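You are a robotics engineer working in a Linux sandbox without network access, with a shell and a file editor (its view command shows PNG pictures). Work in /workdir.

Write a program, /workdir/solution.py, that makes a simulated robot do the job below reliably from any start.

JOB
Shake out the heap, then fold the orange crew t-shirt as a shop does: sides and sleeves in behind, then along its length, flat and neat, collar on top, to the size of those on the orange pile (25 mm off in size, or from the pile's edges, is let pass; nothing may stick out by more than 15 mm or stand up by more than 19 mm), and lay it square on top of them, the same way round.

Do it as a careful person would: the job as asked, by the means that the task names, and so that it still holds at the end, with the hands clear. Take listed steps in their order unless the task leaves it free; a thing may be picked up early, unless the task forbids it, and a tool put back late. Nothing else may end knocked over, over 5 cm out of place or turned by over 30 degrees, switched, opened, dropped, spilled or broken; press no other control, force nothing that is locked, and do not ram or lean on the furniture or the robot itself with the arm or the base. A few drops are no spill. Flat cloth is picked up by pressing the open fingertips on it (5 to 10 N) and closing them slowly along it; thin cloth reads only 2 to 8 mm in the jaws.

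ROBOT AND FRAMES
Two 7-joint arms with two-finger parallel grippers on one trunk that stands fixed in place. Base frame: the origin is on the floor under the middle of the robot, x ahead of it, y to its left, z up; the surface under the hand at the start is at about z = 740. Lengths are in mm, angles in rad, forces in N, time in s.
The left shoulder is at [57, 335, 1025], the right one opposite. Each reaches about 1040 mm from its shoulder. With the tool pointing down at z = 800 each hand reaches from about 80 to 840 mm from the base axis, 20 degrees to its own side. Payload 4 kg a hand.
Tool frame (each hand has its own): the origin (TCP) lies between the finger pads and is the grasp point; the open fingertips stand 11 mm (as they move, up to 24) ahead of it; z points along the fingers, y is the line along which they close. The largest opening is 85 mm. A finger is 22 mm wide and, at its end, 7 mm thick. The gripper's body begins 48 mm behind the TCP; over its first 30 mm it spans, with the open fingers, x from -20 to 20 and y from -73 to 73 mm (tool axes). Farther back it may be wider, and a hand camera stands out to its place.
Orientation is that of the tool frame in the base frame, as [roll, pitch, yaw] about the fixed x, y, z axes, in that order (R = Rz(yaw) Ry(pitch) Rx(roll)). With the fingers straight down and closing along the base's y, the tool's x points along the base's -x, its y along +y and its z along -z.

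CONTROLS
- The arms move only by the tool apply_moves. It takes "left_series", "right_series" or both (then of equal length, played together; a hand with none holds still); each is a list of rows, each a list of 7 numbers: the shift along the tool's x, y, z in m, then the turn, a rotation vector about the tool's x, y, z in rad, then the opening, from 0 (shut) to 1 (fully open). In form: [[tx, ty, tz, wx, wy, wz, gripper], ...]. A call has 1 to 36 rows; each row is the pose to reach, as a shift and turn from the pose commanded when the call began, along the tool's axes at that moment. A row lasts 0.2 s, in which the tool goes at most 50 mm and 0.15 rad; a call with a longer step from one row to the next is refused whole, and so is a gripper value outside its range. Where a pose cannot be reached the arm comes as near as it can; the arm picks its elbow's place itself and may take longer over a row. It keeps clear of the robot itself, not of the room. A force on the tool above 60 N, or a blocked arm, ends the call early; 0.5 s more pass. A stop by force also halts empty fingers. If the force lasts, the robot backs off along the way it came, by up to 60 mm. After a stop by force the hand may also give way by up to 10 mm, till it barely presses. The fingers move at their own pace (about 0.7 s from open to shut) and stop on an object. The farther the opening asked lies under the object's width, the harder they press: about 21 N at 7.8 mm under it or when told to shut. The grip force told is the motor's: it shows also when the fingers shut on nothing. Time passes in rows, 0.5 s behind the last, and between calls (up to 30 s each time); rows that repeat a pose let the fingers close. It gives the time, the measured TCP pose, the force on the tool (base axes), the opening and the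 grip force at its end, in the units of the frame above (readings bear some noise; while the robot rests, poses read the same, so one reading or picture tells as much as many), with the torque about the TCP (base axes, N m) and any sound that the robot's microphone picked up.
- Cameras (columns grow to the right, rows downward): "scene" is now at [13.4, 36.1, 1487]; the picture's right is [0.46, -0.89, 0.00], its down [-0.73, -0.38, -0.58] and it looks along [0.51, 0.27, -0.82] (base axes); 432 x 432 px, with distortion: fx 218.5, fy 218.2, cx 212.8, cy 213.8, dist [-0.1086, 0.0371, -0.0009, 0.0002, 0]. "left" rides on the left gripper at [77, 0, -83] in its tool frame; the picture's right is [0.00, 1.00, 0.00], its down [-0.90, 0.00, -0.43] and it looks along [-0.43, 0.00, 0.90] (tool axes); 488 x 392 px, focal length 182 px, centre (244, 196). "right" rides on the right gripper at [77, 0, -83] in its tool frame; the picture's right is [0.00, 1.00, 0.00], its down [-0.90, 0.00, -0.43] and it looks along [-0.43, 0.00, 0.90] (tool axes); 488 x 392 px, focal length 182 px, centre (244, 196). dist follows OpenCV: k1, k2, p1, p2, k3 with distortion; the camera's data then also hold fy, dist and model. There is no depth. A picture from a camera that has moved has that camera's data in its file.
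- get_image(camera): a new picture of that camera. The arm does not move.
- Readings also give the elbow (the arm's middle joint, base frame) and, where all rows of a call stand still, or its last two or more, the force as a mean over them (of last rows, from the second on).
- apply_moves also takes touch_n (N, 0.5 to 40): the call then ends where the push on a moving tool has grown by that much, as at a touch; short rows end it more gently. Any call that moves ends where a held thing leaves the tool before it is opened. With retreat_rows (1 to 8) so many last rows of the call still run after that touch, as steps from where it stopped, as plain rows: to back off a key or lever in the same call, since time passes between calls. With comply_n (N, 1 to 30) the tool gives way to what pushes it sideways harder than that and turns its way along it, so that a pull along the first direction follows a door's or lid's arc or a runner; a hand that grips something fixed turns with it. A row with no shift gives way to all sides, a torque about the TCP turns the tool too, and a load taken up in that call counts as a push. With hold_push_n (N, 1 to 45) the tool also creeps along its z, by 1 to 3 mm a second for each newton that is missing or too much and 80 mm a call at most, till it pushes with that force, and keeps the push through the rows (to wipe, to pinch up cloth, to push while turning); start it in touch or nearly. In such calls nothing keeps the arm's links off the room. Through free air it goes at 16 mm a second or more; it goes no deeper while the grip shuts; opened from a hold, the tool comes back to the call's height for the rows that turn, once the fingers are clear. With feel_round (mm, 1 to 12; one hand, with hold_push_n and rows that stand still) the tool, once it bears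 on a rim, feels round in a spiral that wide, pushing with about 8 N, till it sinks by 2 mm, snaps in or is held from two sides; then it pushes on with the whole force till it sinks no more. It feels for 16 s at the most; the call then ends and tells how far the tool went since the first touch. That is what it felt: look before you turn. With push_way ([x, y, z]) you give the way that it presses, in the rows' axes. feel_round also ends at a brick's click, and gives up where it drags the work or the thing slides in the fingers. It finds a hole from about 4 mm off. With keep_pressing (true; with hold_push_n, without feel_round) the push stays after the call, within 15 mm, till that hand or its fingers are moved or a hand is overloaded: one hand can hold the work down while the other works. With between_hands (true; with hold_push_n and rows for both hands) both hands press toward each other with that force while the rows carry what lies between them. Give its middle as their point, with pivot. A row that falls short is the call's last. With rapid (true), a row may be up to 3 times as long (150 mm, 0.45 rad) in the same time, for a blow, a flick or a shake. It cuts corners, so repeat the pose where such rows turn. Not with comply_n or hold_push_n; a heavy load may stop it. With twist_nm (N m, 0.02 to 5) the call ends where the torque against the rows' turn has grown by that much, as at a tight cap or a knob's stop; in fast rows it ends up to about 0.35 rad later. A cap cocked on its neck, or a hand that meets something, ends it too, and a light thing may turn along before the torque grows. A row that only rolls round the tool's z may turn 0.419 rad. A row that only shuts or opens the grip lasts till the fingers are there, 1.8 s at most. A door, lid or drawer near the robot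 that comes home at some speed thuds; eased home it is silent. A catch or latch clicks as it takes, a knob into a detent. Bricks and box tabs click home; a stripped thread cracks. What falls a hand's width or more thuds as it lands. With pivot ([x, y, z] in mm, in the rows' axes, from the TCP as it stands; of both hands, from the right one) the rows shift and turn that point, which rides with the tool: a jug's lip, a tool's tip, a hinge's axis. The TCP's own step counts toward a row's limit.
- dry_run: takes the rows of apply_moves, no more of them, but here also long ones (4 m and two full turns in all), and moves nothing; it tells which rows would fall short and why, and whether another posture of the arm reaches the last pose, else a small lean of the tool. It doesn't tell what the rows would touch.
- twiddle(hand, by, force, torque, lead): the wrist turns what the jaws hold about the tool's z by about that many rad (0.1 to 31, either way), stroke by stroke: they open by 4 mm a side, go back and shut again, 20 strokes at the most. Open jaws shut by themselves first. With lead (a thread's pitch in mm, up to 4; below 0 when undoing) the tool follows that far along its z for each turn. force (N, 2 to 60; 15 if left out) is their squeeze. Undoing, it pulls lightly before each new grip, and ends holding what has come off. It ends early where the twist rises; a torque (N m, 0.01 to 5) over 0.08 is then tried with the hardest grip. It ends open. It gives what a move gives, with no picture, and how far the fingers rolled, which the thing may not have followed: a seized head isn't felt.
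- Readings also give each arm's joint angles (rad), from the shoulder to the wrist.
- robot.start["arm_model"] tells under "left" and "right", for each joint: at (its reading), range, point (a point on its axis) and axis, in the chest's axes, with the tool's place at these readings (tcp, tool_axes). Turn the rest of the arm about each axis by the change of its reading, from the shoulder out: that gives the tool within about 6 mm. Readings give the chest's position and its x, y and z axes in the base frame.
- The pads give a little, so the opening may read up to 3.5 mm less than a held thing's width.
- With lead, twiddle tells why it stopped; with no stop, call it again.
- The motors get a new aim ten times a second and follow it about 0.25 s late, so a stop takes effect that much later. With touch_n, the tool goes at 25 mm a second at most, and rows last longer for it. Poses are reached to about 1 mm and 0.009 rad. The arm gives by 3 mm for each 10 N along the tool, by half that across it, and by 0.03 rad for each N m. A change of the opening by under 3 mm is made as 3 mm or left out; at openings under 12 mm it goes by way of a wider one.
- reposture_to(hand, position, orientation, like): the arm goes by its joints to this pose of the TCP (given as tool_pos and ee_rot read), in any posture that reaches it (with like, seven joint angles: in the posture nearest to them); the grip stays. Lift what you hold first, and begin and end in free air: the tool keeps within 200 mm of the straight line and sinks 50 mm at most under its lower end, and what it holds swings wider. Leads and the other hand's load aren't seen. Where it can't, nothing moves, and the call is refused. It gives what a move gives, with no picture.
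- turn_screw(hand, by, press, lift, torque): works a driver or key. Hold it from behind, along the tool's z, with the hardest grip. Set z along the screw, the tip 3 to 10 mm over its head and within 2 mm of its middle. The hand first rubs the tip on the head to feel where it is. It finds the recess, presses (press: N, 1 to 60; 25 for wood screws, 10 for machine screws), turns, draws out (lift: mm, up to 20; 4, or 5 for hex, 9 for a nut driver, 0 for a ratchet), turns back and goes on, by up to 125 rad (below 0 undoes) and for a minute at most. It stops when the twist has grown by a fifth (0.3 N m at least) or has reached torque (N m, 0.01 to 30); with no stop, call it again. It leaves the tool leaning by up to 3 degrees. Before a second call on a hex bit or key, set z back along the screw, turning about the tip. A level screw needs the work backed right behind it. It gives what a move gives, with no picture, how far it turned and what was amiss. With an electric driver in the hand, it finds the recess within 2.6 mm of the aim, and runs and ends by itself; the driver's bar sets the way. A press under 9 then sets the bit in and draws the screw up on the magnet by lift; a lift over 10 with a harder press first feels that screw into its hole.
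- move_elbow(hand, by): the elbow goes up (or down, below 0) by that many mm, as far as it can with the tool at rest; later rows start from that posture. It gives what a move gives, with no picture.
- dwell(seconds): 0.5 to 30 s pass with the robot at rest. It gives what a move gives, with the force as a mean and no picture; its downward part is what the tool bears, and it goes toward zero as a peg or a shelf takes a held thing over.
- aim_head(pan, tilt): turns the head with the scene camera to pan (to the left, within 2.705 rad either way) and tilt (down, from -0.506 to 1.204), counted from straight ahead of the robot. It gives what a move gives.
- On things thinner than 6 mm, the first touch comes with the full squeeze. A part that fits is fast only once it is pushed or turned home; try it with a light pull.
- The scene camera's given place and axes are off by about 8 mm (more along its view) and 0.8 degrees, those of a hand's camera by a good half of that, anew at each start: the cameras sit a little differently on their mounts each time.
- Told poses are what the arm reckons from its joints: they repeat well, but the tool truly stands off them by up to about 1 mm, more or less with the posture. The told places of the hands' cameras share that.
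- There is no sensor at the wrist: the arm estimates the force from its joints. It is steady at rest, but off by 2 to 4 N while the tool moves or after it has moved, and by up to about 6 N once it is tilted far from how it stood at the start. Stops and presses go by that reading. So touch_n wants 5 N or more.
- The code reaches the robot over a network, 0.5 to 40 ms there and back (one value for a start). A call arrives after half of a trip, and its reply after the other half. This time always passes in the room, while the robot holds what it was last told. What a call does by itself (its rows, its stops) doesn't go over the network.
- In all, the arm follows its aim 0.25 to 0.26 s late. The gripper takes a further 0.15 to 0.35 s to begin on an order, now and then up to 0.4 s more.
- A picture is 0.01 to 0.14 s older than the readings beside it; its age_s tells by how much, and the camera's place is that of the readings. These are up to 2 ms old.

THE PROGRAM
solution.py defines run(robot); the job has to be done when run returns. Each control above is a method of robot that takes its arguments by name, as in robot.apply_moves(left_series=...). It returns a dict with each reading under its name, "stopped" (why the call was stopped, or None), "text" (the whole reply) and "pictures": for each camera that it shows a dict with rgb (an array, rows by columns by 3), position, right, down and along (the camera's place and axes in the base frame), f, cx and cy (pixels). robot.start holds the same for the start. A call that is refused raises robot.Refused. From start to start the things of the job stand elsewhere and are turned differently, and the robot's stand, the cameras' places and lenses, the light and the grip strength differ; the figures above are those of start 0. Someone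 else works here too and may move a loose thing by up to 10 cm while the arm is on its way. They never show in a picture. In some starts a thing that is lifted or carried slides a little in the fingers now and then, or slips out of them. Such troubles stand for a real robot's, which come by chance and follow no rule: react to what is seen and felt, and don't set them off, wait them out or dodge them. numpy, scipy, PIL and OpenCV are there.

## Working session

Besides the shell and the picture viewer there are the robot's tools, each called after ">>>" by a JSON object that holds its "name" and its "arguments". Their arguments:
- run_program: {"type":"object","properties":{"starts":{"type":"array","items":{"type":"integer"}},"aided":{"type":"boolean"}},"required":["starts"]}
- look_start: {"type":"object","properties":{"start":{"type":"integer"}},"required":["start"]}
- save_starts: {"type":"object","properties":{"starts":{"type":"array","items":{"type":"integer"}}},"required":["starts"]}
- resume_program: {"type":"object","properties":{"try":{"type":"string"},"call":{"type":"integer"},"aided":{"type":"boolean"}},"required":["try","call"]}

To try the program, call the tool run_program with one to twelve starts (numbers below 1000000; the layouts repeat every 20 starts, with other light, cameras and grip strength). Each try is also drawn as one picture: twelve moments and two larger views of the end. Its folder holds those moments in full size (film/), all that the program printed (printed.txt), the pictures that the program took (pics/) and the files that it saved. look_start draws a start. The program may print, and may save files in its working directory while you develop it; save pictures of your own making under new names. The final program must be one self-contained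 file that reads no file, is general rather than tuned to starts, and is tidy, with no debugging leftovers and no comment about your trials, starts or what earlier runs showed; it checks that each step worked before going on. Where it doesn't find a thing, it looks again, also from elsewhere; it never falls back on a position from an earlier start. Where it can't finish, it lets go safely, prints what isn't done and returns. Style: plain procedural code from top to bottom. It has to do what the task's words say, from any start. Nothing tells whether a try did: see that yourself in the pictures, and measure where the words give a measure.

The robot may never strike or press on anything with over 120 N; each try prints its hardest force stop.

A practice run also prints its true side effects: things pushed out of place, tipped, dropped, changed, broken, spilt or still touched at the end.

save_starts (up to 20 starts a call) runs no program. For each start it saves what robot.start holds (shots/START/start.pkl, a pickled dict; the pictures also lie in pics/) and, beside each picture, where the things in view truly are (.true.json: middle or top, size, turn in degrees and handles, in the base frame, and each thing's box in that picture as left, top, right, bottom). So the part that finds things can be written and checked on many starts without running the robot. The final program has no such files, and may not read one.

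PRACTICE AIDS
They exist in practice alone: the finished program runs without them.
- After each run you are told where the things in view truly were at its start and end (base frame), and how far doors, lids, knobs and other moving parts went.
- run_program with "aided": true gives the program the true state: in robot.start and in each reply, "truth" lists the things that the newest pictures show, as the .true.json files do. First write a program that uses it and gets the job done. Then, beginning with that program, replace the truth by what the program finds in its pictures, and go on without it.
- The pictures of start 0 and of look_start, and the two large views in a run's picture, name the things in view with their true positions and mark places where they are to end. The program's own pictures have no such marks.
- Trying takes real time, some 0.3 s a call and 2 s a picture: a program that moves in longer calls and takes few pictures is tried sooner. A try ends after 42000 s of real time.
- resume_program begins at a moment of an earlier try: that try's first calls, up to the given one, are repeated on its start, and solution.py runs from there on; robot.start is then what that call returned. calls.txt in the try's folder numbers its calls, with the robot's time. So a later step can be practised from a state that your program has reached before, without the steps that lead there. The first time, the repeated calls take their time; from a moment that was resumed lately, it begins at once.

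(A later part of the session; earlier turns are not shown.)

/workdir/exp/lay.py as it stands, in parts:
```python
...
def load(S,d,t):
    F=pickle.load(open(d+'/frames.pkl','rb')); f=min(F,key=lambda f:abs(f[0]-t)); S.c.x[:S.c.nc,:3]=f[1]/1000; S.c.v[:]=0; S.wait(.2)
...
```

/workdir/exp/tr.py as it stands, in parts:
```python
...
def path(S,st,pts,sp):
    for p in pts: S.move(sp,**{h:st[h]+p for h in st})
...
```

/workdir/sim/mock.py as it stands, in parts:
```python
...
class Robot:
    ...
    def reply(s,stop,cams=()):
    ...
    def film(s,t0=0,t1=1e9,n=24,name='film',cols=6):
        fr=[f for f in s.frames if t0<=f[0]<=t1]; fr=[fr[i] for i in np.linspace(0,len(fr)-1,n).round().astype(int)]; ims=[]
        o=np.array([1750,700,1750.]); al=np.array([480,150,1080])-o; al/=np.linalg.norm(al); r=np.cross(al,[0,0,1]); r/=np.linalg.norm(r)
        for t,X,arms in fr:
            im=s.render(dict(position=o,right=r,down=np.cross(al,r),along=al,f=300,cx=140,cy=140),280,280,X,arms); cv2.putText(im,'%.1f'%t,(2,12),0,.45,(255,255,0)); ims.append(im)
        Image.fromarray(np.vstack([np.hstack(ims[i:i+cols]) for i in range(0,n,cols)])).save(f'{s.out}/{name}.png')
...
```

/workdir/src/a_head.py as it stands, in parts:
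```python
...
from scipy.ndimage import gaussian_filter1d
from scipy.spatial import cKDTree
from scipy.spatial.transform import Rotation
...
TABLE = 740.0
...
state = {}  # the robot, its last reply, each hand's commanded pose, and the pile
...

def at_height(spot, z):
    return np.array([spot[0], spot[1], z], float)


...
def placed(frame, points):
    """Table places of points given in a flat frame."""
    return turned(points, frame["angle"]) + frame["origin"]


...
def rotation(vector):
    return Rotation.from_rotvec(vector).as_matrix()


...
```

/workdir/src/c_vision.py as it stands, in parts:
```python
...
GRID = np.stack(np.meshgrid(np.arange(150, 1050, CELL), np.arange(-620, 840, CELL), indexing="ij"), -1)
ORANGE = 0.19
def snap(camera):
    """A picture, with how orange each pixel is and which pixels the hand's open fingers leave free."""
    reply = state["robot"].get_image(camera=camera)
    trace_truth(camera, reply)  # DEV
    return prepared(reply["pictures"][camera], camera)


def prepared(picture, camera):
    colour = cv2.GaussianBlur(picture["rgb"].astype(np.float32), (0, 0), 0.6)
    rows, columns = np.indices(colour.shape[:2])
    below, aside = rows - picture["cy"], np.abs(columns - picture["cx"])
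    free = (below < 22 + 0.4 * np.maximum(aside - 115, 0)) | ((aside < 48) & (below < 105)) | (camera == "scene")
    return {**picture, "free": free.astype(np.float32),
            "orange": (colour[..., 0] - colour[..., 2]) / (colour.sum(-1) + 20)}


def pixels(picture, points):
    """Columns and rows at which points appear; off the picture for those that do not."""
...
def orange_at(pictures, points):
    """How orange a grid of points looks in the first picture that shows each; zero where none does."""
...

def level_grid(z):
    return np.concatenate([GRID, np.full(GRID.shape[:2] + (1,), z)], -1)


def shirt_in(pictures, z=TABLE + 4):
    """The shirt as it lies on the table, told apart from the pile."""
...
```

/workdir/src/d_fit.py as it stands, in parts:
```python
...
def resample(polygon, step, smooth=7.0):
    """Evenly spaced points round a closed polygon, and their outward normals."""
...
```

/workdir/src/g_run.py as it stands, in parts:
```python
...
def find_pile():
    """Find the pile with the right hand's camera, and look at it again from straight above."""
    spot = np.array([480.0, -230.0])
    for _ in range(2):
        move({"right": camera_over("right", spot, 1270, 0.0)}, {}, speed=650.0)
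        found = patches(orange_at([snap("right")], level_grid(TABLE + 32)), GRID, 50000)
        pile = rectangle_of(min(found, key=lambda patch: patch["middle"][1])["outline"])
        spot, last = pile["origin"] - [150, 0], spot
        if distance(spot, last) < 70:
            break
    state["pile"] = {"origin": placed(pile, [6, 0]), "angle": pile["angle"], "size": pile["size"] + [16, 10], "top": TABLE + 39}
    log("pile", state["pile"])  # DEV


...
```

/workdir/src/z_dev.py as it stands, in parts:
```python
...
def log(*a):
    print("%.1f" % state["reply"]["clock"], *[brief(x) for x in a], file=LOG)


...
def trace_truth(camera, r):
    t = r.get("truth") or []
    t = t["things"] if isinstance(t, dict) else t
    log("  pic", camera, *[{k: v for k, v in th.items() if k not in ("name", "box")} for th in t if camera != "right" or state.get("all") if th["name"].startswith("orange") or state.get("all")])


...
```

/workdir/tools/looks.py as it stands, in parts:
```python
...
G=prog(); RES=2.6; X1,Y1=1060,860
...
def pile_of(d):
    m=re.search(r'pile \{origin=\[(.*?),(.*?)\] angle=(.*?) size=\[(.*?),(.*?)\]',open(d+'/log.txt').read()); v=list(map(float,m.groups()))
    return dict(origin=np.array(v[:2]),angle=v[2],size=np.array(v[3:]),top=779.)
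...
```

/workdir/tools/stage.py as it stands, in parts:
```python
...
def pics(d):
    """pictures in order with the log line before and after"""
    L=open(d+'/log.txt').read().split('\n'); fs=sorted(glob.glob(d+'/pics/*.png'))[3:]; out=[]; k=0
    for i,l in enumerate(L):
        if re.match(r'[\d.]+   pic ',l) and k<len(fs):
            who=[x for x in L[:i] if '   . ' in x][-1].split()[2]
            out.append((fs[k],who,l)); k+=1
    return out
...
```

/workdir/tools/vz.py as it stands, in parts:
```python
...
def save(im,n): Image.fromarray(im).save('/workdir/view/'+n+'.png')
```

View /workdir/view/flap.png

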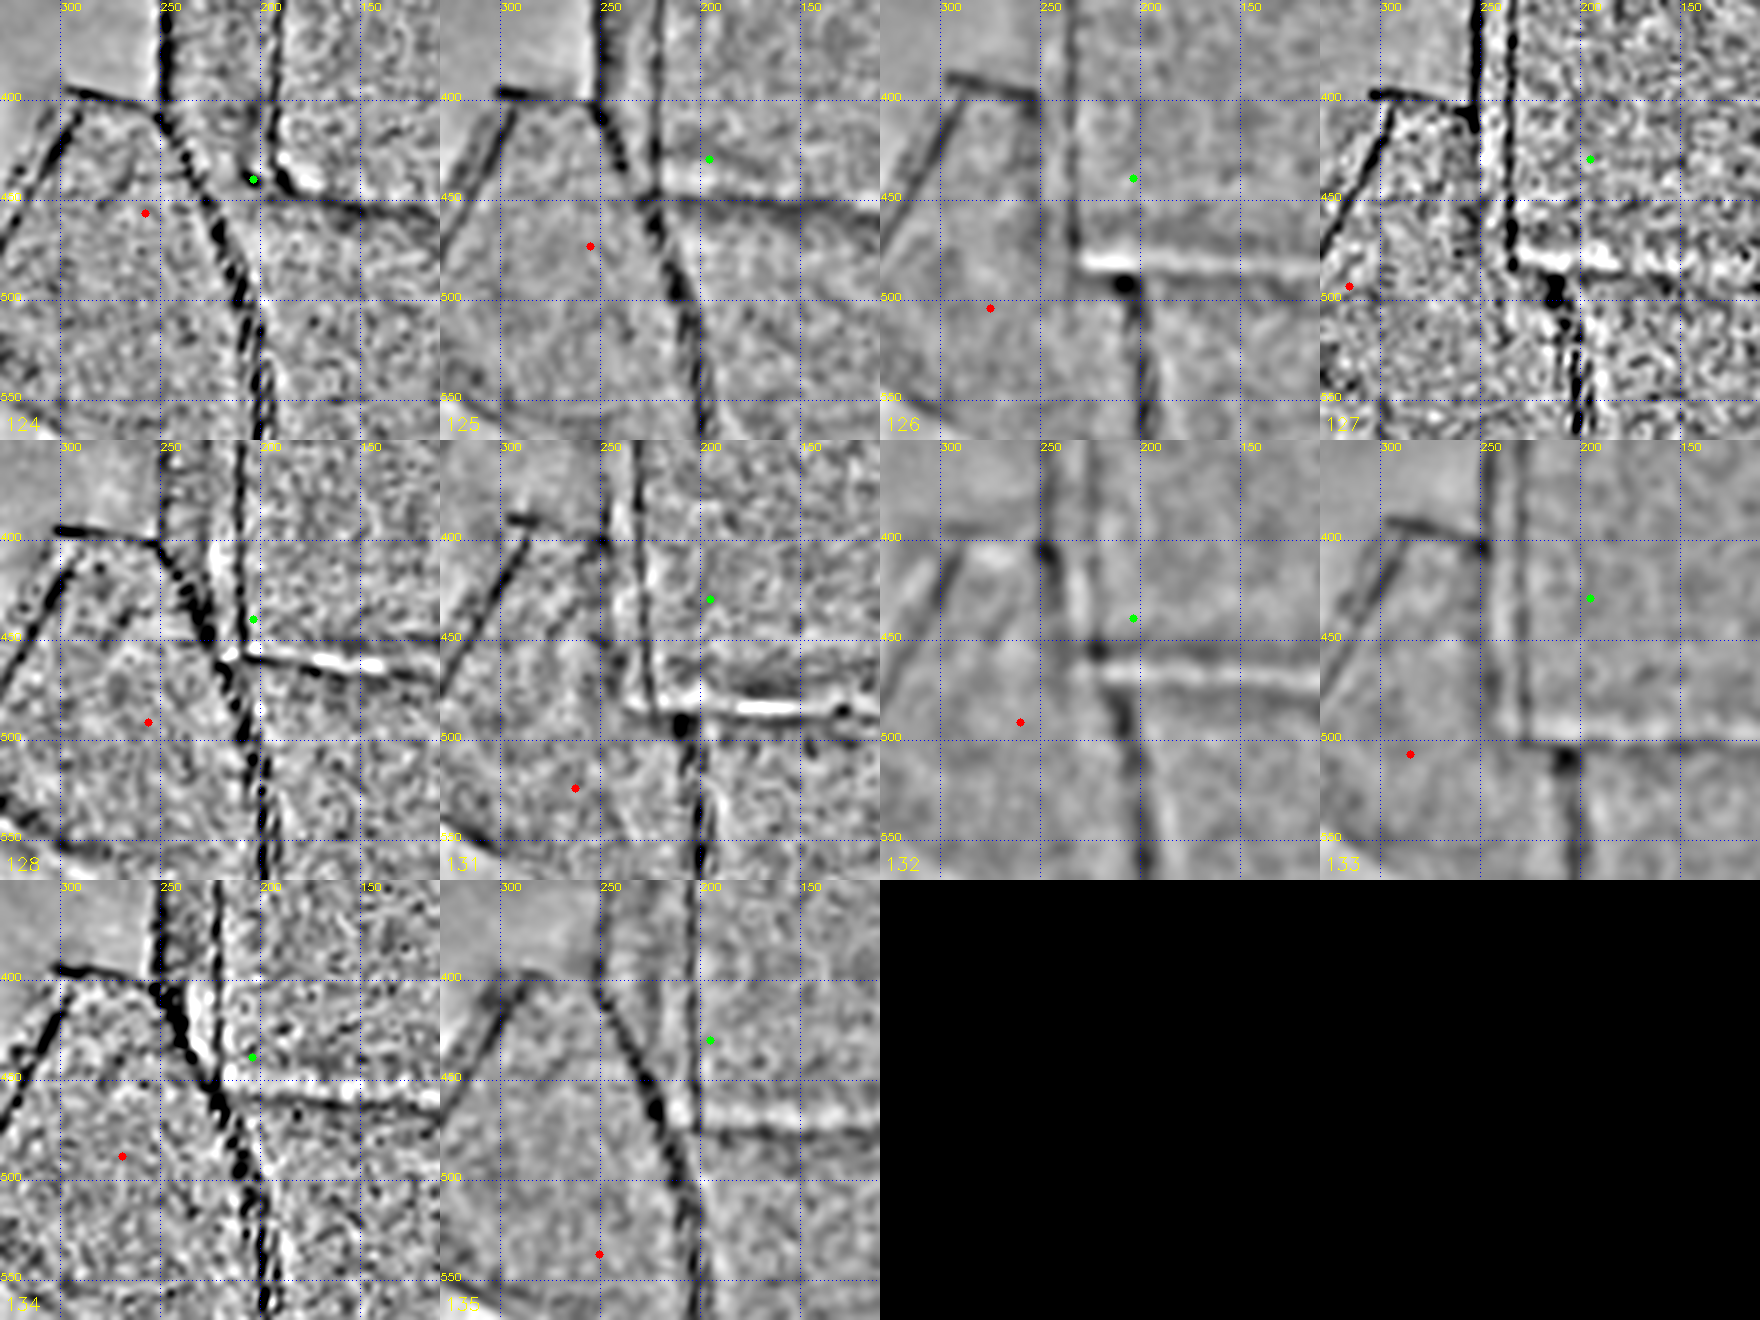

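```bash
cd /workdir; for d in runs/010_start1?? runs/011_start1??; do echo "== $d $(grep -m1 'pinch {' $d/log.txt) | $(grep -m2 'press_and_shut' $d/log.txt | sed 's/ q\[[^]]*\]//g; s/.*| r//' | tr '\n' ';' | cut -c1-200) $(grep -m2 'press_and_shut' $d/log.txt | cut -d' ' -f1 | tr '\n' ' ')"; done; echo; for k in 124 125 126 127 128 131 132 133 134 135; do d=runs/011_start$k; echo "$k $(grep -B1 -m1 crease $d/log.txt | cut -c1-60 | tr '\n' ' ') $(grep -m1 span $d/log.txt) $(grep -m1 depth $d/log.txt)"; done; cat runs/011_start129/printed.txt | tail -5; tail -3 runs/011_start129/calls.txt; ls -la --time-style=full-iso runs/011_start129 runs/011_start129/pics
```

```text
== runs/010_start112 10.3 pinch {right=[517,333]} 50 |  [512,323,767] F[-1, 0, -2] w50.4 lag1 ; [511,322,790] F[-1, 3, -2] w6.6 lag1 ; 11.8 18.1 
== runs/010_start113 11.3 pinch {right=[528,333]} 50 |  [523,324,767] F[1, 1, 2] w50.5 lag1 ; [522,321,792] F[1, 0, -1] w4.5 lag1 ; 13.6 17.1 
== runs/010_start114 10.5 pinch {right=[526,333]} 50 |  [522,324,768] F[-1, 2, 1] w50.4 lag1 ; [522,322,792] F[-1, 0, -1] w4.4 lag1 ; 12.0 15.5 
== runs/010_start115 10.3 pinch {right=[388,126]} 50 |  [388,127,765] F[1, -1, 1] w50.4 lag1 ; 11.8 
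== runs/010_start116 11.7 pinch {right=[393,130]} 50 |  [393,129,765] F[0, 1, 2] w50.4 lag1 ; [394,130,789] F[0, 2, 2] w5.6 lag1 ; 13.4 17.1 
== runs/010_start117 8.8 pinch {right=[393,130]} 50 |  [393,130,764] F[-1, 0, 2] w50.5 lag1 ; [393,129,789] F[-2, 0, -2] w6.5 lag1 ; 10.4 13.1 
== runs/010_start118 10.9 pinch {right=[392,127]} 50 |  [392,127,765] F[1, 0, 2] w50.0 lag1 ; [392,127,790] F[2, 1, 0] w6.1 lag1 ; 13.2 16.7 
== runs/010_start119 8.9 pinch {right=[387,133]} 50 |  [388,134,765] F[1, 1, 3] w50.5 lag1 ; [387,133,790] F[-1, 1, 1] w5.3 lag1 ; 10.4 13.9 
== runs/010_start120 9.8 pinch {right=[386,129]} 50 |  [386,128,764] F[1, -2, 0] w50.4 lag1 ; [386,128,789] F[0, 0, 0] w6.0 lag0 ; 12.1 18.9 
== runs/010_start121 10.1 pinch {right=[388,129]} 50 |  [388,129,764] F[0, -1, 2] w50.4 lag0 ; [388,129,790] F[0, 0, 0] w5.2 lag1 ; 12.4 15.7 
== runs/010_start122 11.6 pinch {right=[381,124]} 50 |  [381,124,765] F[0, -1, 4] w50.5 lag1 ; [381,124,790] F[0, -3, 0] w4.8 lag1 ; 13.1 16.1 
== runs/010_start123 11.1 pinch {right=[393,139]} 50 |  [394,138,765] F[0, 0, 2] w50.4 lag1 ; [393,139,790] F[0, 3, -2] w5.6 lag1 ; 13.3 17.0 
== runs/011_start124 9.7 pinch {right=[391,135]} 50 |  [392,135,765] F[0, -3, 3] w50.5 lag1 ; [391,136,790] F[2, -2, 2] w5.5 lag1 ; 11.4 15.3 
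== runs/011_start125 9.6 pinch {right=[523,331]} 50 |  [519,321,767] F[-2, -1, 2] w50.3 lag1 ; [518,320,793] F[-2, -1, 1] w5.3 lag1 ; 11.8 15.7 
== runs/011_start126 10.6 pinch {right=[515,336]} 50 |  [510,326,767] F[-3, 0, 0] w50.4 lag1 ; [514,327,770] F[0, 1, 1] w50.4 lag3 ; 12.3 24.3 
== runs/011_start127 10.4 pinch {right=[520,334]} 50 |  [515,324,768] F[0, -1, 1] w50.4 lag1 ; [515,322,791] F[0, -1, 1] w4.8 lag1 ; 12.0 15.1 
== runs/011_start128 9.2 pinch {right=[384,136]} 50 |  [384,136,765] F[2, 1, 6] w50.5 lag1 ; [384,135,790] F[-1, 0, 0] w4.3 lag1 ; 10.7 13.6 
== runs/011_start129 11.1 pinch {right=[509,333]} 50 |  [505,323,768] F[0, 1, 0] w50.4 lag1 ; 12.6 
== runs/011_start130 9.9 pinch {right=[520,337]} 50 |  [516,328,768] F[0, 1, 0] w50.4 lag1 ; 11.4 
== runs/011_start131 10.2 pinch {right=[520,340]} 50 |  [515,329,768] F[-1, -5, 0] w50.4 lag1 ; [514,328,790] F[1, -4, 0] w4.8 lag1 ; 11.7 15.0 
== runs/011_start132 10.1 pinch {right=[525,331]} 50 |  [520,321,768] F[1, 1, 3] w50.4 lag1 ; [520,319,791] F[0, 0, 1] w4.4 lag1 ; 11.8 14.8 
== runs/011_start133 10.8 pinch {right=[521,342]} 50 |  [516,332,768] F[0, -1, 2] w50.4 lag1 ; [515,331,792] F[1, -2, 2] w4.8 lag1 ; 13.0 15.9 
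== runs/011_start134 10.3 pinch {right=[520,334]} 50 |  [516,324,768] F[-2, 1, 1] w50.3 lag1 ; [520,324,770] F[-2, 1, 2] w50.3 lag3 ; 12.0 23.7 
== runs/011_start135 10.0 pinch {right=[385,126]} 50 |  [386,126,765] F[1, 0, 0] w50.3 lag1 ; [385,125,789] F[-1, 1, -2] w5.3 lag1 ; 11.5 14.4 

124 57.0 FIT {score=1246 origin=[946,312] angle=1.81 ink=0.00 fa 57.0 crease [-0.91,215] -10 [-245,577]  41.5 span 570 720 718 44.0 depth 434
125 61.0 FIT {score=1290 origin=[943,298] angle=1.74 ink=0.00 fa 61.0 crease [-0.95,231] -4.13 [-272,553]  36.7 span 650 720 718 39.4 depth 450
126 73.9 FIT {score=1263 origin=[928,308] angle=1.71 ink=0.00 fa 73.9 crease [-0.97,262] 21 [-277,558]  51.5 span 650 720 720 53.7 depth 394
127 51.3 FIT {score=1212 origin=[941,306] angle=1.75 ink=0.00 fa 51.3 crease [-0.88,254] 36 [-274,556]  35.6 span 650 720 720 38.0 depth 462
128 50.4 FIT {score=1312 origin=[947,314] angle=1.78 ink=0.00 fa 50.4 crease [-0.99,248] 4.92 [-262,571]  35.2 span 650 720 719 37.6 depth 450
131 53.1 FIT {score=1228 origin=[955,288] angle=1.69 ink=0.00 fa 53.1 crease [-1.04,281] 25 [-288,548]  37.9 span 650 720 718 40.6 depth 430
132 58.4 FIT {score=1321 origin=[949,297] angle=1.72 ink=0.00 fa 58.4 crease [-0.98,248] 6.80 [-281,553]  34.6 span 650 720 720 37.4 depth 434
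133 55.9 FIT {score=1296 origin=[946,315] angle=1.74 ink=0.00 fa 55.9 crease [-0.96,265] 27 [-287,560]  40.5 span 650 720 720 43.4 depth 442
134 62.0 FIT {score=1167 origin=[946,306] angle=1.75 ink=0.00 fa 62.0 crease [-0.95,246] 10 [-274,561]  48.2 span 650 720 721 50.4 depth 462
135 47.0 FIT {score=1200 origin=[960,283] angle=1.75 ink=0.00 fa 47.0 crease [-1.09,296] 27 [-245,573]  33.2 span 636 720 718 35.3 depth 426
runs/011_start129:
total 68
drwxr-xr-x  4 agent agent  4096 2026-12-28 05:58:14.454019741 +0000 .
drwxr-xr-x 58 agent agent  4096 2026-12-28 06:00:20.466025056 +0000 ..
drwxr-xr-x  2 agent agent  4096 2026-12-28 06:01:20.484418150 +0000 .link
-rw-r--r--  1 agent agent  1499 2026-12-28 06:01:20.478027587 +0000 log.txt
drwxr-xr-x  2 agent agent  4096 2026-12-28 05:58:52.362569366 +0000 pics
-rw-r--r--  1 agent agent     0 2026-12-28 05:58:14.102019726 +0000 printed.txt
-rw-r--r--  1 agent agent 47053 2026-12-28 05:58:13.597699899 +0000 solution.py

runs/011_start129/pics:
total 1968
drwxr-xr-x 2 agent agent   4096 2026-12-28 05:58:52.362569366 +0000 .
drwxr-xr-x 4 agent agent   4096 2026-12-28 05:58:14.454019741 +0000 ..
-rw-r--r-- 1 agent agent    192 1970-01-01 00:00:00.000000000 +0000 000_left.json
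-rw-r--r-- 1 agent agent 249192 1970-01-01 00:00:00.000000000 +0000 000_left.png
-rw-r--r-- 1 agent agent    189 1970-01-01 00:00:00.000000000 +0000 000_right.json
-rw-r--r-- 1 agent agent 295797 1970-01-01 00:00:00.000000000 +0000 000_right.png
-rw-r--r-- 1 agent agent    272 1970-01-01 00:00:00.000000000 +0000 000_scene.json
-rw-r--r-- 1 agent agent 267008 1970-01-01 00:00:00.000000000 +0000 000_scene.png
-rw-r--r-- 1 agent agent    198 1970-01-01 00:00:00.000000000 +0000 005_right.json
-rw-r--r-- 1 agent agent 297212 1970-01-01 00:00:00.000000000 +0000 005_right.png
-rw-r--r-- 1 agent agent    198 1970-01-01 00:00:00.000000000 +0000 007_right.json
-rw-r--r-- 1 agent agent 299889 1970-01-01 00:00:00.000000000 +0000 007_right.png
-rw-r--r-- 1 agent agent    197 1970-01-01 00:00:00.000000000 +0000 009_left.json
-rw-r--r-- 1 agent agent 250277 1970-01-01 00:00:00.000000000 +0000 009_left.png
-rw-r--r-- 1 agent agent    199 1970-01-01 00:00:00.000000000 +0000 010_right.json
-rw-r--r-- 1 agent agent 301057 1970-01-01 00:00:00.000000000 +0000 010_right.pngtail: cannot open 'runs/011_start129/calls.txt' for reading: No such file or directory
```

```bash
cd /workdir; sed -n 8,22p runs/011_start126/log.txt | cut -c1-260; head -22 runs/011_start126/calls.txt | cut -c1-250; ls -la --time-style=full-iso runs/011_start126/pics | head -30 | cut -c30-; cat runs/011_start126/printed.txt; ls -la --time-style=full-iso runs/011_start1{24,25,27,28,30}/pics/*png | grep -v 1970 | awk '{print $7,$9}' | grep -E "01[0-9]_" | cut -c1-8,19-
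```

```text
8.9   pic left {centre=[463,208,784] corners=[[354,279,750],[400,132,801],[553,137,743],[529,353,747]] top_z=884 own_corners=[[557,215,743],[453,189,742],[544,333,752],[532,148,741]] lies_open=0.12 neck=[354,239,744]}
8.9   pic right
8.9 FIT {score=390 origin=[-73,74] angle=-0.89 ink=0.00 face=None area=43 neck=0.00 sh=[0.00,0.18] sl=[0.00,0.76] side=[0.00,0.00] hem=[0.00,0.00]}
10.6   . take_with<take_anywhere 3 | l [481,658,1151] F[0, -2, 2] w85.2 lag2 q[-1.0, 0.4, -0.6, 1.1, 0.3, 1.5, -0.2] | r [515,336,1004] F[-3, 0, 2] w85.2 lag4 q[0.9, 0.8, -0.2, 1.1, 0.3, 0.5, -0.2] 
10.6 pinch {right=[515,336]} 50
12.3   . press_and_shut<pinch 5 | l [480,660,1150] F[-1, -1, 1] w85.2 lag1 q[-1.0, 0.4, -0.6, 1.1, 0.3, 1.5, -0.2] | r [510,326,767] F[-3, 0, 0] w50.4 lag1 q[0.8, 1.1, -0.3, 1.0, 0.3, 0.5, 0.0] 
12.3 SETBACK a move was refused: the controller broke the call off; the robot may have moved
19.1   . let_go<free_hands 4 | l [481,660,1250] F[0, 0, 0] w39.6 lag1 q[-0.9, 0.5, -0.5, 0.6, 0.3, 1.8, -0.1] | r [509,325,868] F[-2, 1, 1] w40.0 lag2 q[0.8, 1.0, -0.4, 1.0, 0.3, 0.6, 0.1] 
21.1   . look<shake_out 5 | l [358,379,1295] F[0, -1, 2] w84.8 lag1 q[-1.1, -0.2, -0.5, 1.3, -0.3, 1.8, 0.5] | r [369,35,1193] F[-1, 0, 1] w85.2 lag3 q[0.7, 0.1, -0.3, 1.4, 0.1, 1.3, -0.3] 
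21.1   pic left {centre=[463,208,783] corners=[[354,279,750],[399,132,801],[553,137,743],[533,355,746]] top_z=877 own_corners=[[557,215,743],[453,189,742],[542,334,747],[532,148,741]] lies_open=0.11 neck=[354,239,744]}
21.1   pic right
21.1 FIT {score=396 origin=[-70,61] angle=-0.87 ink=0.00 face=None area=42 neck=0.00 sh=[0.00,0.14] sl=[0.00,0.76] side=[0.00,0.00] hem=[0.00,0.00]}
22.7   . take_with<take_anywhere 3 | l [480,659,1150] F[-1, 1, 3] w84.8 lag1 q[-1.0, 0.4, -0.6, 1.1, 0.3, 1.5, -0.2] | r [517,336,1004] F[0, 0, 2] w85.2 lag5 q[0.9, 0.8, -0.3, 1.1, 0.4, 0.5, -0.3] 
22.7 pinch {right=[519,337]} 50
24.3   . press_and_shut<pinch 5 | l [480,660,1150] F[1, 1, 0] w84.8 lag1 q[-1.0, 0.4, -0.6, 1.1, 0.3, 1.5, -0.2] | r [514,327,770] F[0, 1, 1] w50.4 lag3 q[0.8, 1.1, -0.3, 1.0, 0.4, 0.5, -0.0] 
1 3.5 s apply_moves
2 4.8 s aim_head
3 5.7 s apply_moves
4 5.8 s get_image
5 7.0 s apply_moves
6 7.1 s get_image
7 8.9 s apply_moves
8 9.0 s get_image
9 9.0 s get_image
10 10.6 s apply_moves
11 12.3 s apply_moves
12 19.1 s apply_moves
13 21.1 s apply_moves
14 21.1 s get_image
15 21.2 s get_image
16 22.7 s apply_moves
17 24.3 s apply_moves
18 30.6 s apply_moves
19 33.5 s apply_moves
20 38.5 s apply_moves
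21 38.5 s get_image
22 41.7 s apply_moves

96 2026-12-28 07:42:17.363130485 +0000 .
96 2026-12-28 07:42:46.118284270 +0000 ..
93 1970-01-01 00:00:00.000000000 +0000 000_left.json
36 1970-01-01 00:00:00.000000000 +0000 000_left.png
90 1970-01-01 00:00:00.000000000 +0000 000_right.json
98 1970-01-01 00:00:00.000000000 +0000 000_right.png
73 1970-01-01 00:00:00.000000000 +0000 000_scene.json
49 1970-01-01 00:00:00.000000000 +0000 000_scene.png
98 1970-01-01 00:00:00.000000000 +0000 005_right.json
63 1970-01-01 00:00:00.000000000 +0000 005_right.png
98 1970-01-01 00:00:00.000000000 +0000 007_right.json
09 1970-01-01 00:00:00.000000000 +0000 007_right.png
97 1970-01-01 00:00:00.000000000 +0000 009_left.json
81 1970-01-01 00:00:00.000000000 +0000 009_left.png
99 1970-01-01 00:00:00.000000000 +0000 010_right.json
50 1970-01-01 00:00:00.000000000 +0000 010_right.png
97 1970-01-01 00:00:00.000000000 +0000 018_left.json
80 1970-01-01 00:00:00.000000000 +0000 018_left.png
00 1970-01-01 00:00:00.000000000 +0000 019_right.json
27 1970-01-01 00:00:00.000000000 +0000 019_right.png
72 1970-01-01 00:00:00.000000000 +0000 028_scene.json
83 1970-01-01 00:00:00.000000000 +0000 028_scene.png
99 1970-01-01 00:00:00.000000000 +0000 030_left.json
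80 1970-01-01 00:00:00.000000000 +0000 030_left.png
72 1970-01-01 00:00:00.000000000 +0000 038_scene.json
48 1970-01-01 00:00:00.000000000 +0000 038_scene.png
72 1970-01-01 00:00:00.000000000 +0000 040_scene.json
20 1970-01-01 00:00:00.000000000 +0000 040_scene.png
95 1970-01-01 00:00:00.000000000 +0000 046_left.json
```

```bash
cd /workdir; python3 - <<'E'
import re
p='src/c_vision.py'; s=open(p).read()
s=s.replace('''    trace_truth(camera, reply)  # DEV
    return prepared(reply["pictures"][camera], camera)
''','''    trace_truth(camera, reply)  # DEV
    picture = prepared(reply["pictures"][camera], camera)
    return {**picture, **state["head"]} if camera == "scene" else picture
''')
s=s.replace('''    return {**picture, "free": free.astype(np.float32),
''','''    return {**picture, "free": free.astype(np.float32), "shade": np.log(colour.sum(-1) + 20),
''')
s=s.replace('''def level_grid(z):
    return np.concatenate([GRID, np.full(GRID.shape[:2] + (1,), z)], -1)


''','')
s=s.replace('level_grid(z)','at_height(GRID, z)')
s+='''

def edge_gaps(picture, points, normals, z, reach):
    """How far out along each normal the cloth's edge lies from each point; NaN where none shows."""
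    steps = np.arange(-reach, reach + 1, 2.0)
    orange = orange_at([picture], at_height(points[:, None] + steps[:, None] * normals[:, None], z))
    level = 0.5 * np.median(orange[orange > ORANGE]) if np.any(orange > ORANGE) else ORANGE
    ends = (orange[:, :-1] > level) & (orange[:, 1:] <= level)
    last = ends.argmax(1)
    inside, outside = (orange[np.arange(len(points)), last + step] for step in (0, 1))
    return np.where(ends.any(1), steps[last] + 2 * (inside - level) / np.maximum(inside - outside, 1e-6), np.nan)


def edge_near(picture, ends, outward, z):
    """The ends of the straight edge that runs near a line, though arms hide parts of it; None if none shows."""
    shares = np.linspace(0.04, 0.96, 40)
    gaps = edge_gaps(picture, ends[0] + shares[:, None] * (ends[1] - ends[0]), np.tile(outward, (len(shares), 1)), z, 60)
    shares, gaps = shares[np.isfinite(gaps)], gaps[np.isfinite(gaps)]
    if len(gaps) < 12:
        return None
    levels = gaps - np.arange(-50, 51, 2)[:, None] * shares
    agree = np.exp(-0.5 * ((levels[:, :, None] - levels[:, None]) / 4) ** 2)
    on = agree[np.unravel_index(agree.sum(-1).argmax(), levels.shape)] > 0.2
    log("edge", on.sum(), shares[on].min(), shares[on].max(), np.polyval(np.polyfit(shares[on], gaps[on], 1), [0, 1]))  # DEV
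    if on.sum() < 12 or np.ptp(shares[on]) < 0.4:
        return None
    return ends + np.polyval(np.polyfit(shares[on], gaps[on], 1), [[0], [1]]) * outward


def adjust_head_camera(shirt):
    """Correct the head camera's place, so that it sees the shirt's outline where the hand's camera does."""
    picture = snap("scene")
    rim, normals = resample(shirt["outline"], 10)
    gaps = edge_gaps(picture, rim, normals, TABLE + 4, 36)
    rim, normals, gaps = (values[np.isfinite(gaps)] for values in (rim, normals, gaps))
    rays = at_height(rim + gaps[:, None] * normals, TABLE + 4) - picture["position"]

    def misses(change):
        place, ways = picture["position"] + 8 * change[:3], rays @ rotation(0.012 * change[3:]).T
        hits = place + ways * (TABLE + 4 - place[2]) / ways[:, 2:]
        return np.r_[((hits[:, :2] - rim) * normals).sum(1) / 3, 0.5 * change]

    change = least_squares(misses, least_squares(misses, np.zeros(6), loss="soft_l1").x, loss="cauchy").x
    log("head", change, len(gaps), np.mean(np.abs(misses(change)) < 1))  # DEV
    state["head"] = {"position": picture["position"] + 8 * change[:3],
                     **{axis: rotation(0.012 * change[3:]) @ picture[axis] for axis in ("right", "down", "along")}}


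def faint_line(picture, frame, start, along, across, reach, marks):
    """How far across from a start a faint line on the cloth lies; marks pairs offsets from it with their brightness."""
    offsets, lengths = np.arange(-reach - 10, reach + 11.0), np.linspace(0, 1, 45)
    responses = []
    for slope in np.arange(-14, 15, 2):
        local = start + lengths[:, None, None] * (along + slope * np.array(across)) + offsets[:, None] * across
        shade = cv2.remap(picture["shade"], *pixels(picture, at_height(placed(frame, local), TABLE + 8)), cv2.INTER_LINEAR)
        response = sum(weight * np.roll(gaussian_filter1d(shade, 1.5, axis=1), -offset, axis=1) for offset, weight in marks)
        responses.append(np.sort(response, axis=0)[8:-8].mean(0)[10:-10])
    log("faint", np.max(responses) * 100, np.max(responses) / np.std(responses))  # DEV
    return np.max(responses, axis=0).argmax() - reach
'''
open(p,'w').write(s)
p='src/a_head.py'; s=open(p).read()
s=s.replace('''def at_height(spot, z):
    return np.array([spot[0], spot[1], z], float)
''','''def at_height(spots, z):
    spots = np.asarray(spots, float)[..., :2]
    return np.concatenate([spots, np.full(spots.shape[:-1] + (1,), z)], -1)
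''')
s=s.replace("from scipy.spatial import cKDTree","from scipy.optimize import least_squares\nfrom scipy.spatial import cKDTree")
open(p,'w').write(s)
E
sed -i 's/level_grid(TABLE + 32)/at_height(GRID, TABLE + 32)/' src/g_run.py
cat > tools/t1.py <<'E'
import sys,glob,re,os; sys.path[:0]=['/workdir/tools','/workdir/sim']
import numpy as np, cv2, vz
from stage import pics
from looks import G,pile_of
G['log']=lambda *a:print('   ',*[np.round(x,2) if not isinstance(x,str) else x for x in a],end='')
for d in sys.argv[1:]:
    if not os.path.exists(d+'/film.png'): continue
    f=[f for f,w,l in pics(d) if re.search('look<shake',w) and f.endswith('left.png')][-1]
    p=G['prepared'](vz.load(f),'left'); G['state']['pile']=pile_of(d); sh=G['shirt_in']([p]); fit=G['fit_pattern'](sh)
    print(d[-3:],end='')
    u=208+G['faint_line'](p,fit,np.array([208.,430]),np.array([0,-150.]),[1,0],33,[(-7,.5),(0,-1),(7,.5)])
    v=480+G['faint_line'](p,fit,np.array([180.,480]),np.array([-110,0.]),[0,1],48,[(-4,1),(3,-1)])
    print('  ->',u,v)
E
python3 tools/t1.py runs/011_start1{24,25,26,27,28,31,32,33,34,35}
```

```text
124    faint 7.54 3.96    faint 9.46 4.16  -> 241 446
125    faint 6.01 3.8    faint 9.64 3.51  -> 224 447
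126    faint 5.56 4.12    faint 6.38 2.95  -> 235 487
127    faint 8.8 4.66    faint 7.73 3.81  -> 236 485
128    faint 7.77 3.84    faint 9.08 2.87  -> 210 465
131    faint 7.43 4.01    faint 8.34 2.79  -> 228 487
132    faint 3.31 3.03    faint 5.89 2.51  -> 224 472
133    faint 4.57 3.55    faint 6.54 3.59  -> 230 501
134    faint 7.55 3.88    faint 11.3 4.21  -> 222 458
135    faint 5.89 3.29    faint 8.6 3.52  -> 204 473
```

```bash
cd /workdir; sed -i 's/"shade": np.log(colour.sum(-1) + 20)/"shade": np.log(colour[..., 0] + 10)/' src/c_vision.py; python3 tools/t1.py runs/011_start1{24,25,26,27,28,31,32,33,34,35}
cat > tools/t2.py <<'E'
import sys,glob,re,os; sys.path[:0]=['/workdir/tools','/workdir/sim']
import numpy as np, cv2, vz
from stage import pics
from looks import G,pile_of
from scipy.spatial import cKDTree
G['log']=lambda *a:print('   ',*[np.round(x,2) if not isinstance(x,str) else x for x in a])
ims=[]
for d in sys.argv[1:]:
    P=pics(d); st=G['state']; st['pile']=pile_of(d); st['head']={}
    get=lambda who,cam,i:([G['prepared'](vz.load(f),cam) for f,w,l in P if re.search(who,w) and f.endswith(cam+'.png')] or [None]*5)[i]
    try:
        print(d[-3:]); fit=G['fit_pattern'](G['shirt_in']([get('look<shake','left',-1)]))
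        sh=G['shirt_in']([get('look<fold','left',0)]); rim,n=G['resample'](sh['outline'],4); fit=G['settle'](fit,rim,n,cKDTree(np.hstack([rim,22*n])))
        sc=get('swing_over<fold_right','scene',-1); G['snap']=lambda c:{**sc,**st['head']}; G['adjust_head_camera'](sh)
        def both(who,i,ends,out,z):
            ends=G['placed'](fit,ends); out=G['turned'](out,fit['angle']); s={**get(who,'scene',-1),**st['head']}
            print(who)
            a=G['edge_near'](s,ends,out,z); b=G['edge_near'](get('look<fold','left',i),ends,out,z)
            im=s['rgb'].copy(); im=cv2.resize(im,None,fx=2,fy=2,interpolation=cv2.INTER_CUBIC)
            for e,c in((a,(0,255,0)),(b,(0,0,255))):
                if e is not None:
                    q=np.stack(G['pixels'](s,G['at_height'](e,z)),1)*2+.5
                    for x in q: cv2.circle(im,tuple(map(int,x)),2,c,-1)
            im=im[400:780,200:660].copy(); cv2.putText(im,d[-3:],(4,20),0,.6,(255,255,0)); ims.append(im)
        both('swing_over<fold_right',0,[[-140,20],[-140,560]],[-1,0],748)
        both('swing_over<fold_left',1,[[135,20],[135,560]],[1,0],748)
        both('swing_over<fold_length',2,[[-125,330],[125,330]],[0,-1],752)
    except Exception as e: print('ERR',repr(e)); ims+=[ims[0]*0]*(-len(ims)%3)
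vz.save(np.vstack([np.hstack(ims[i:i+3]) for i in range(0,len(ims),3)]),'t2')
E
python3 tools/t2.py runs/011_start1{24,25,26,27,32}
```

```text
124    faint 5.04 2.94    faint 7.46 3.87  -> 196 446
125    faint 4.58 3.59    faint 7.69 3.25  -> 224 447
126    faint 3.5 2.54    faint 5.26 2.8  -> 234 485
127    faint 6.65 3.79    faint 6.66 3.72  -> 236 485
128    faint 5.79 3.07    faint 7.4 2.84  -> 210 463
131    faint 5.08 2.26    faint 5.71 2.49  -> 228 487
132    faint 2.53 1.96    faint 4.77 2.42  -> 224 471
133    faint 3.27 2.02    faint 5.38 3.46  -> 229 501
134    faint 5.62 3.51    faint 8.92 4.0  -> 222 458
135    faint 4.5 2.53    faint 7.16 3.39  -> 204 473
124
    head [ 1.17  0.09 -1.56 -0.29 -0.64  0.82] 199 0.89
swing_over<fold_right
    edge 13 0.18 0.96 [ 6.64 -1.32]
    edge 25 0.06 0.89 [-9.9   6.87]
swing_over<fold_left
    edge 40 0.04 0.96 [  6.29 -14.55]
    edge 40 0.04 0.96 [  7.84 -12.77]
swing_over<fold_length
    edge 31 0.04 0.77 [19.32 -5.07]
    edge 40 0.04 0.96 [-5.09 -9.22]
125
    head [-1.51  0.11 -1.04  1.21 -0.96 -0.88] 197 0.81
swing_over<fold_right
    edge 14 0.09 0.94 [-18.6   -8.38]
    edge 24 0.09 0.75 [ -2.6  -55.32]
swing_over<fold_left
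    edge 38 0.09 0.96 [32.08  1.77]
    edge 36 0.09 0.91 [45.52 -5.09]
swing_over<fold_length
    edge 25 0.35 0.91 [ 27.07 -26.73]
    edge 29 0.3 0.96 [ 16.3  -29.28]
126
    head [-1.2  -0.34  2.63 -1.76  0.52 -0.49] 182 0.52
swing_over<fold_right
    edge 32 0.09 0.82 [-67.34 -23.21]
    edge 32 0.23 0.96 [-65.28 -25.34]
swing_over<fold_left
    edge 39 0.06 0.96 [53.55 -3.59]
    edge 35 0.16 0.96 [56.34  1.98]
swing_over<fold_length
    edge 37 0.11 0.96 [  2.81 -16.67]
    edge 37 0.11 0.96 [-18.24 -32.58]
127
    head [-2.65  4.03 -1.87 -3.86 -3.42  0.74] 165 0.71
swing_over<fold_right
    edge 22 0.35 0.84 [-76.69 -29.79]
    edge 26 0.37 0.96 [-79.38 -28.68]
swing_over<fold_left
    edge 25 0.06 0.96 [46.8  -5.59]
    edge 27 0.04 0.96 [49.89 -0.7 ]
swing_over<fold_length
    edge 38 0.09 0.96 [18.03 -5.97]
    edge 40 0.04 0.96 [-14.55 -17.29]
132
    head [ 0.82  5.    2.13 -5.01  0.21 -1.4 ] 141 0.61
swing_over<fold_right
    edge 35 0.04 0.84 [-55.32 -32.41]
    edge 33 0.21 0.96 [-62.67 -27.49]
swing_over<fold_left
    edge 39 0.06 0.96 [38.81  1.74]
    edge 37 0.11 0.96 [43.52  3.54]
swing_over<fold_length
    edge 25 0.39 0.96 [ 26.22 -35.39]
    edge 36 0.13 0.96 [-20.2  -46.57]
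```

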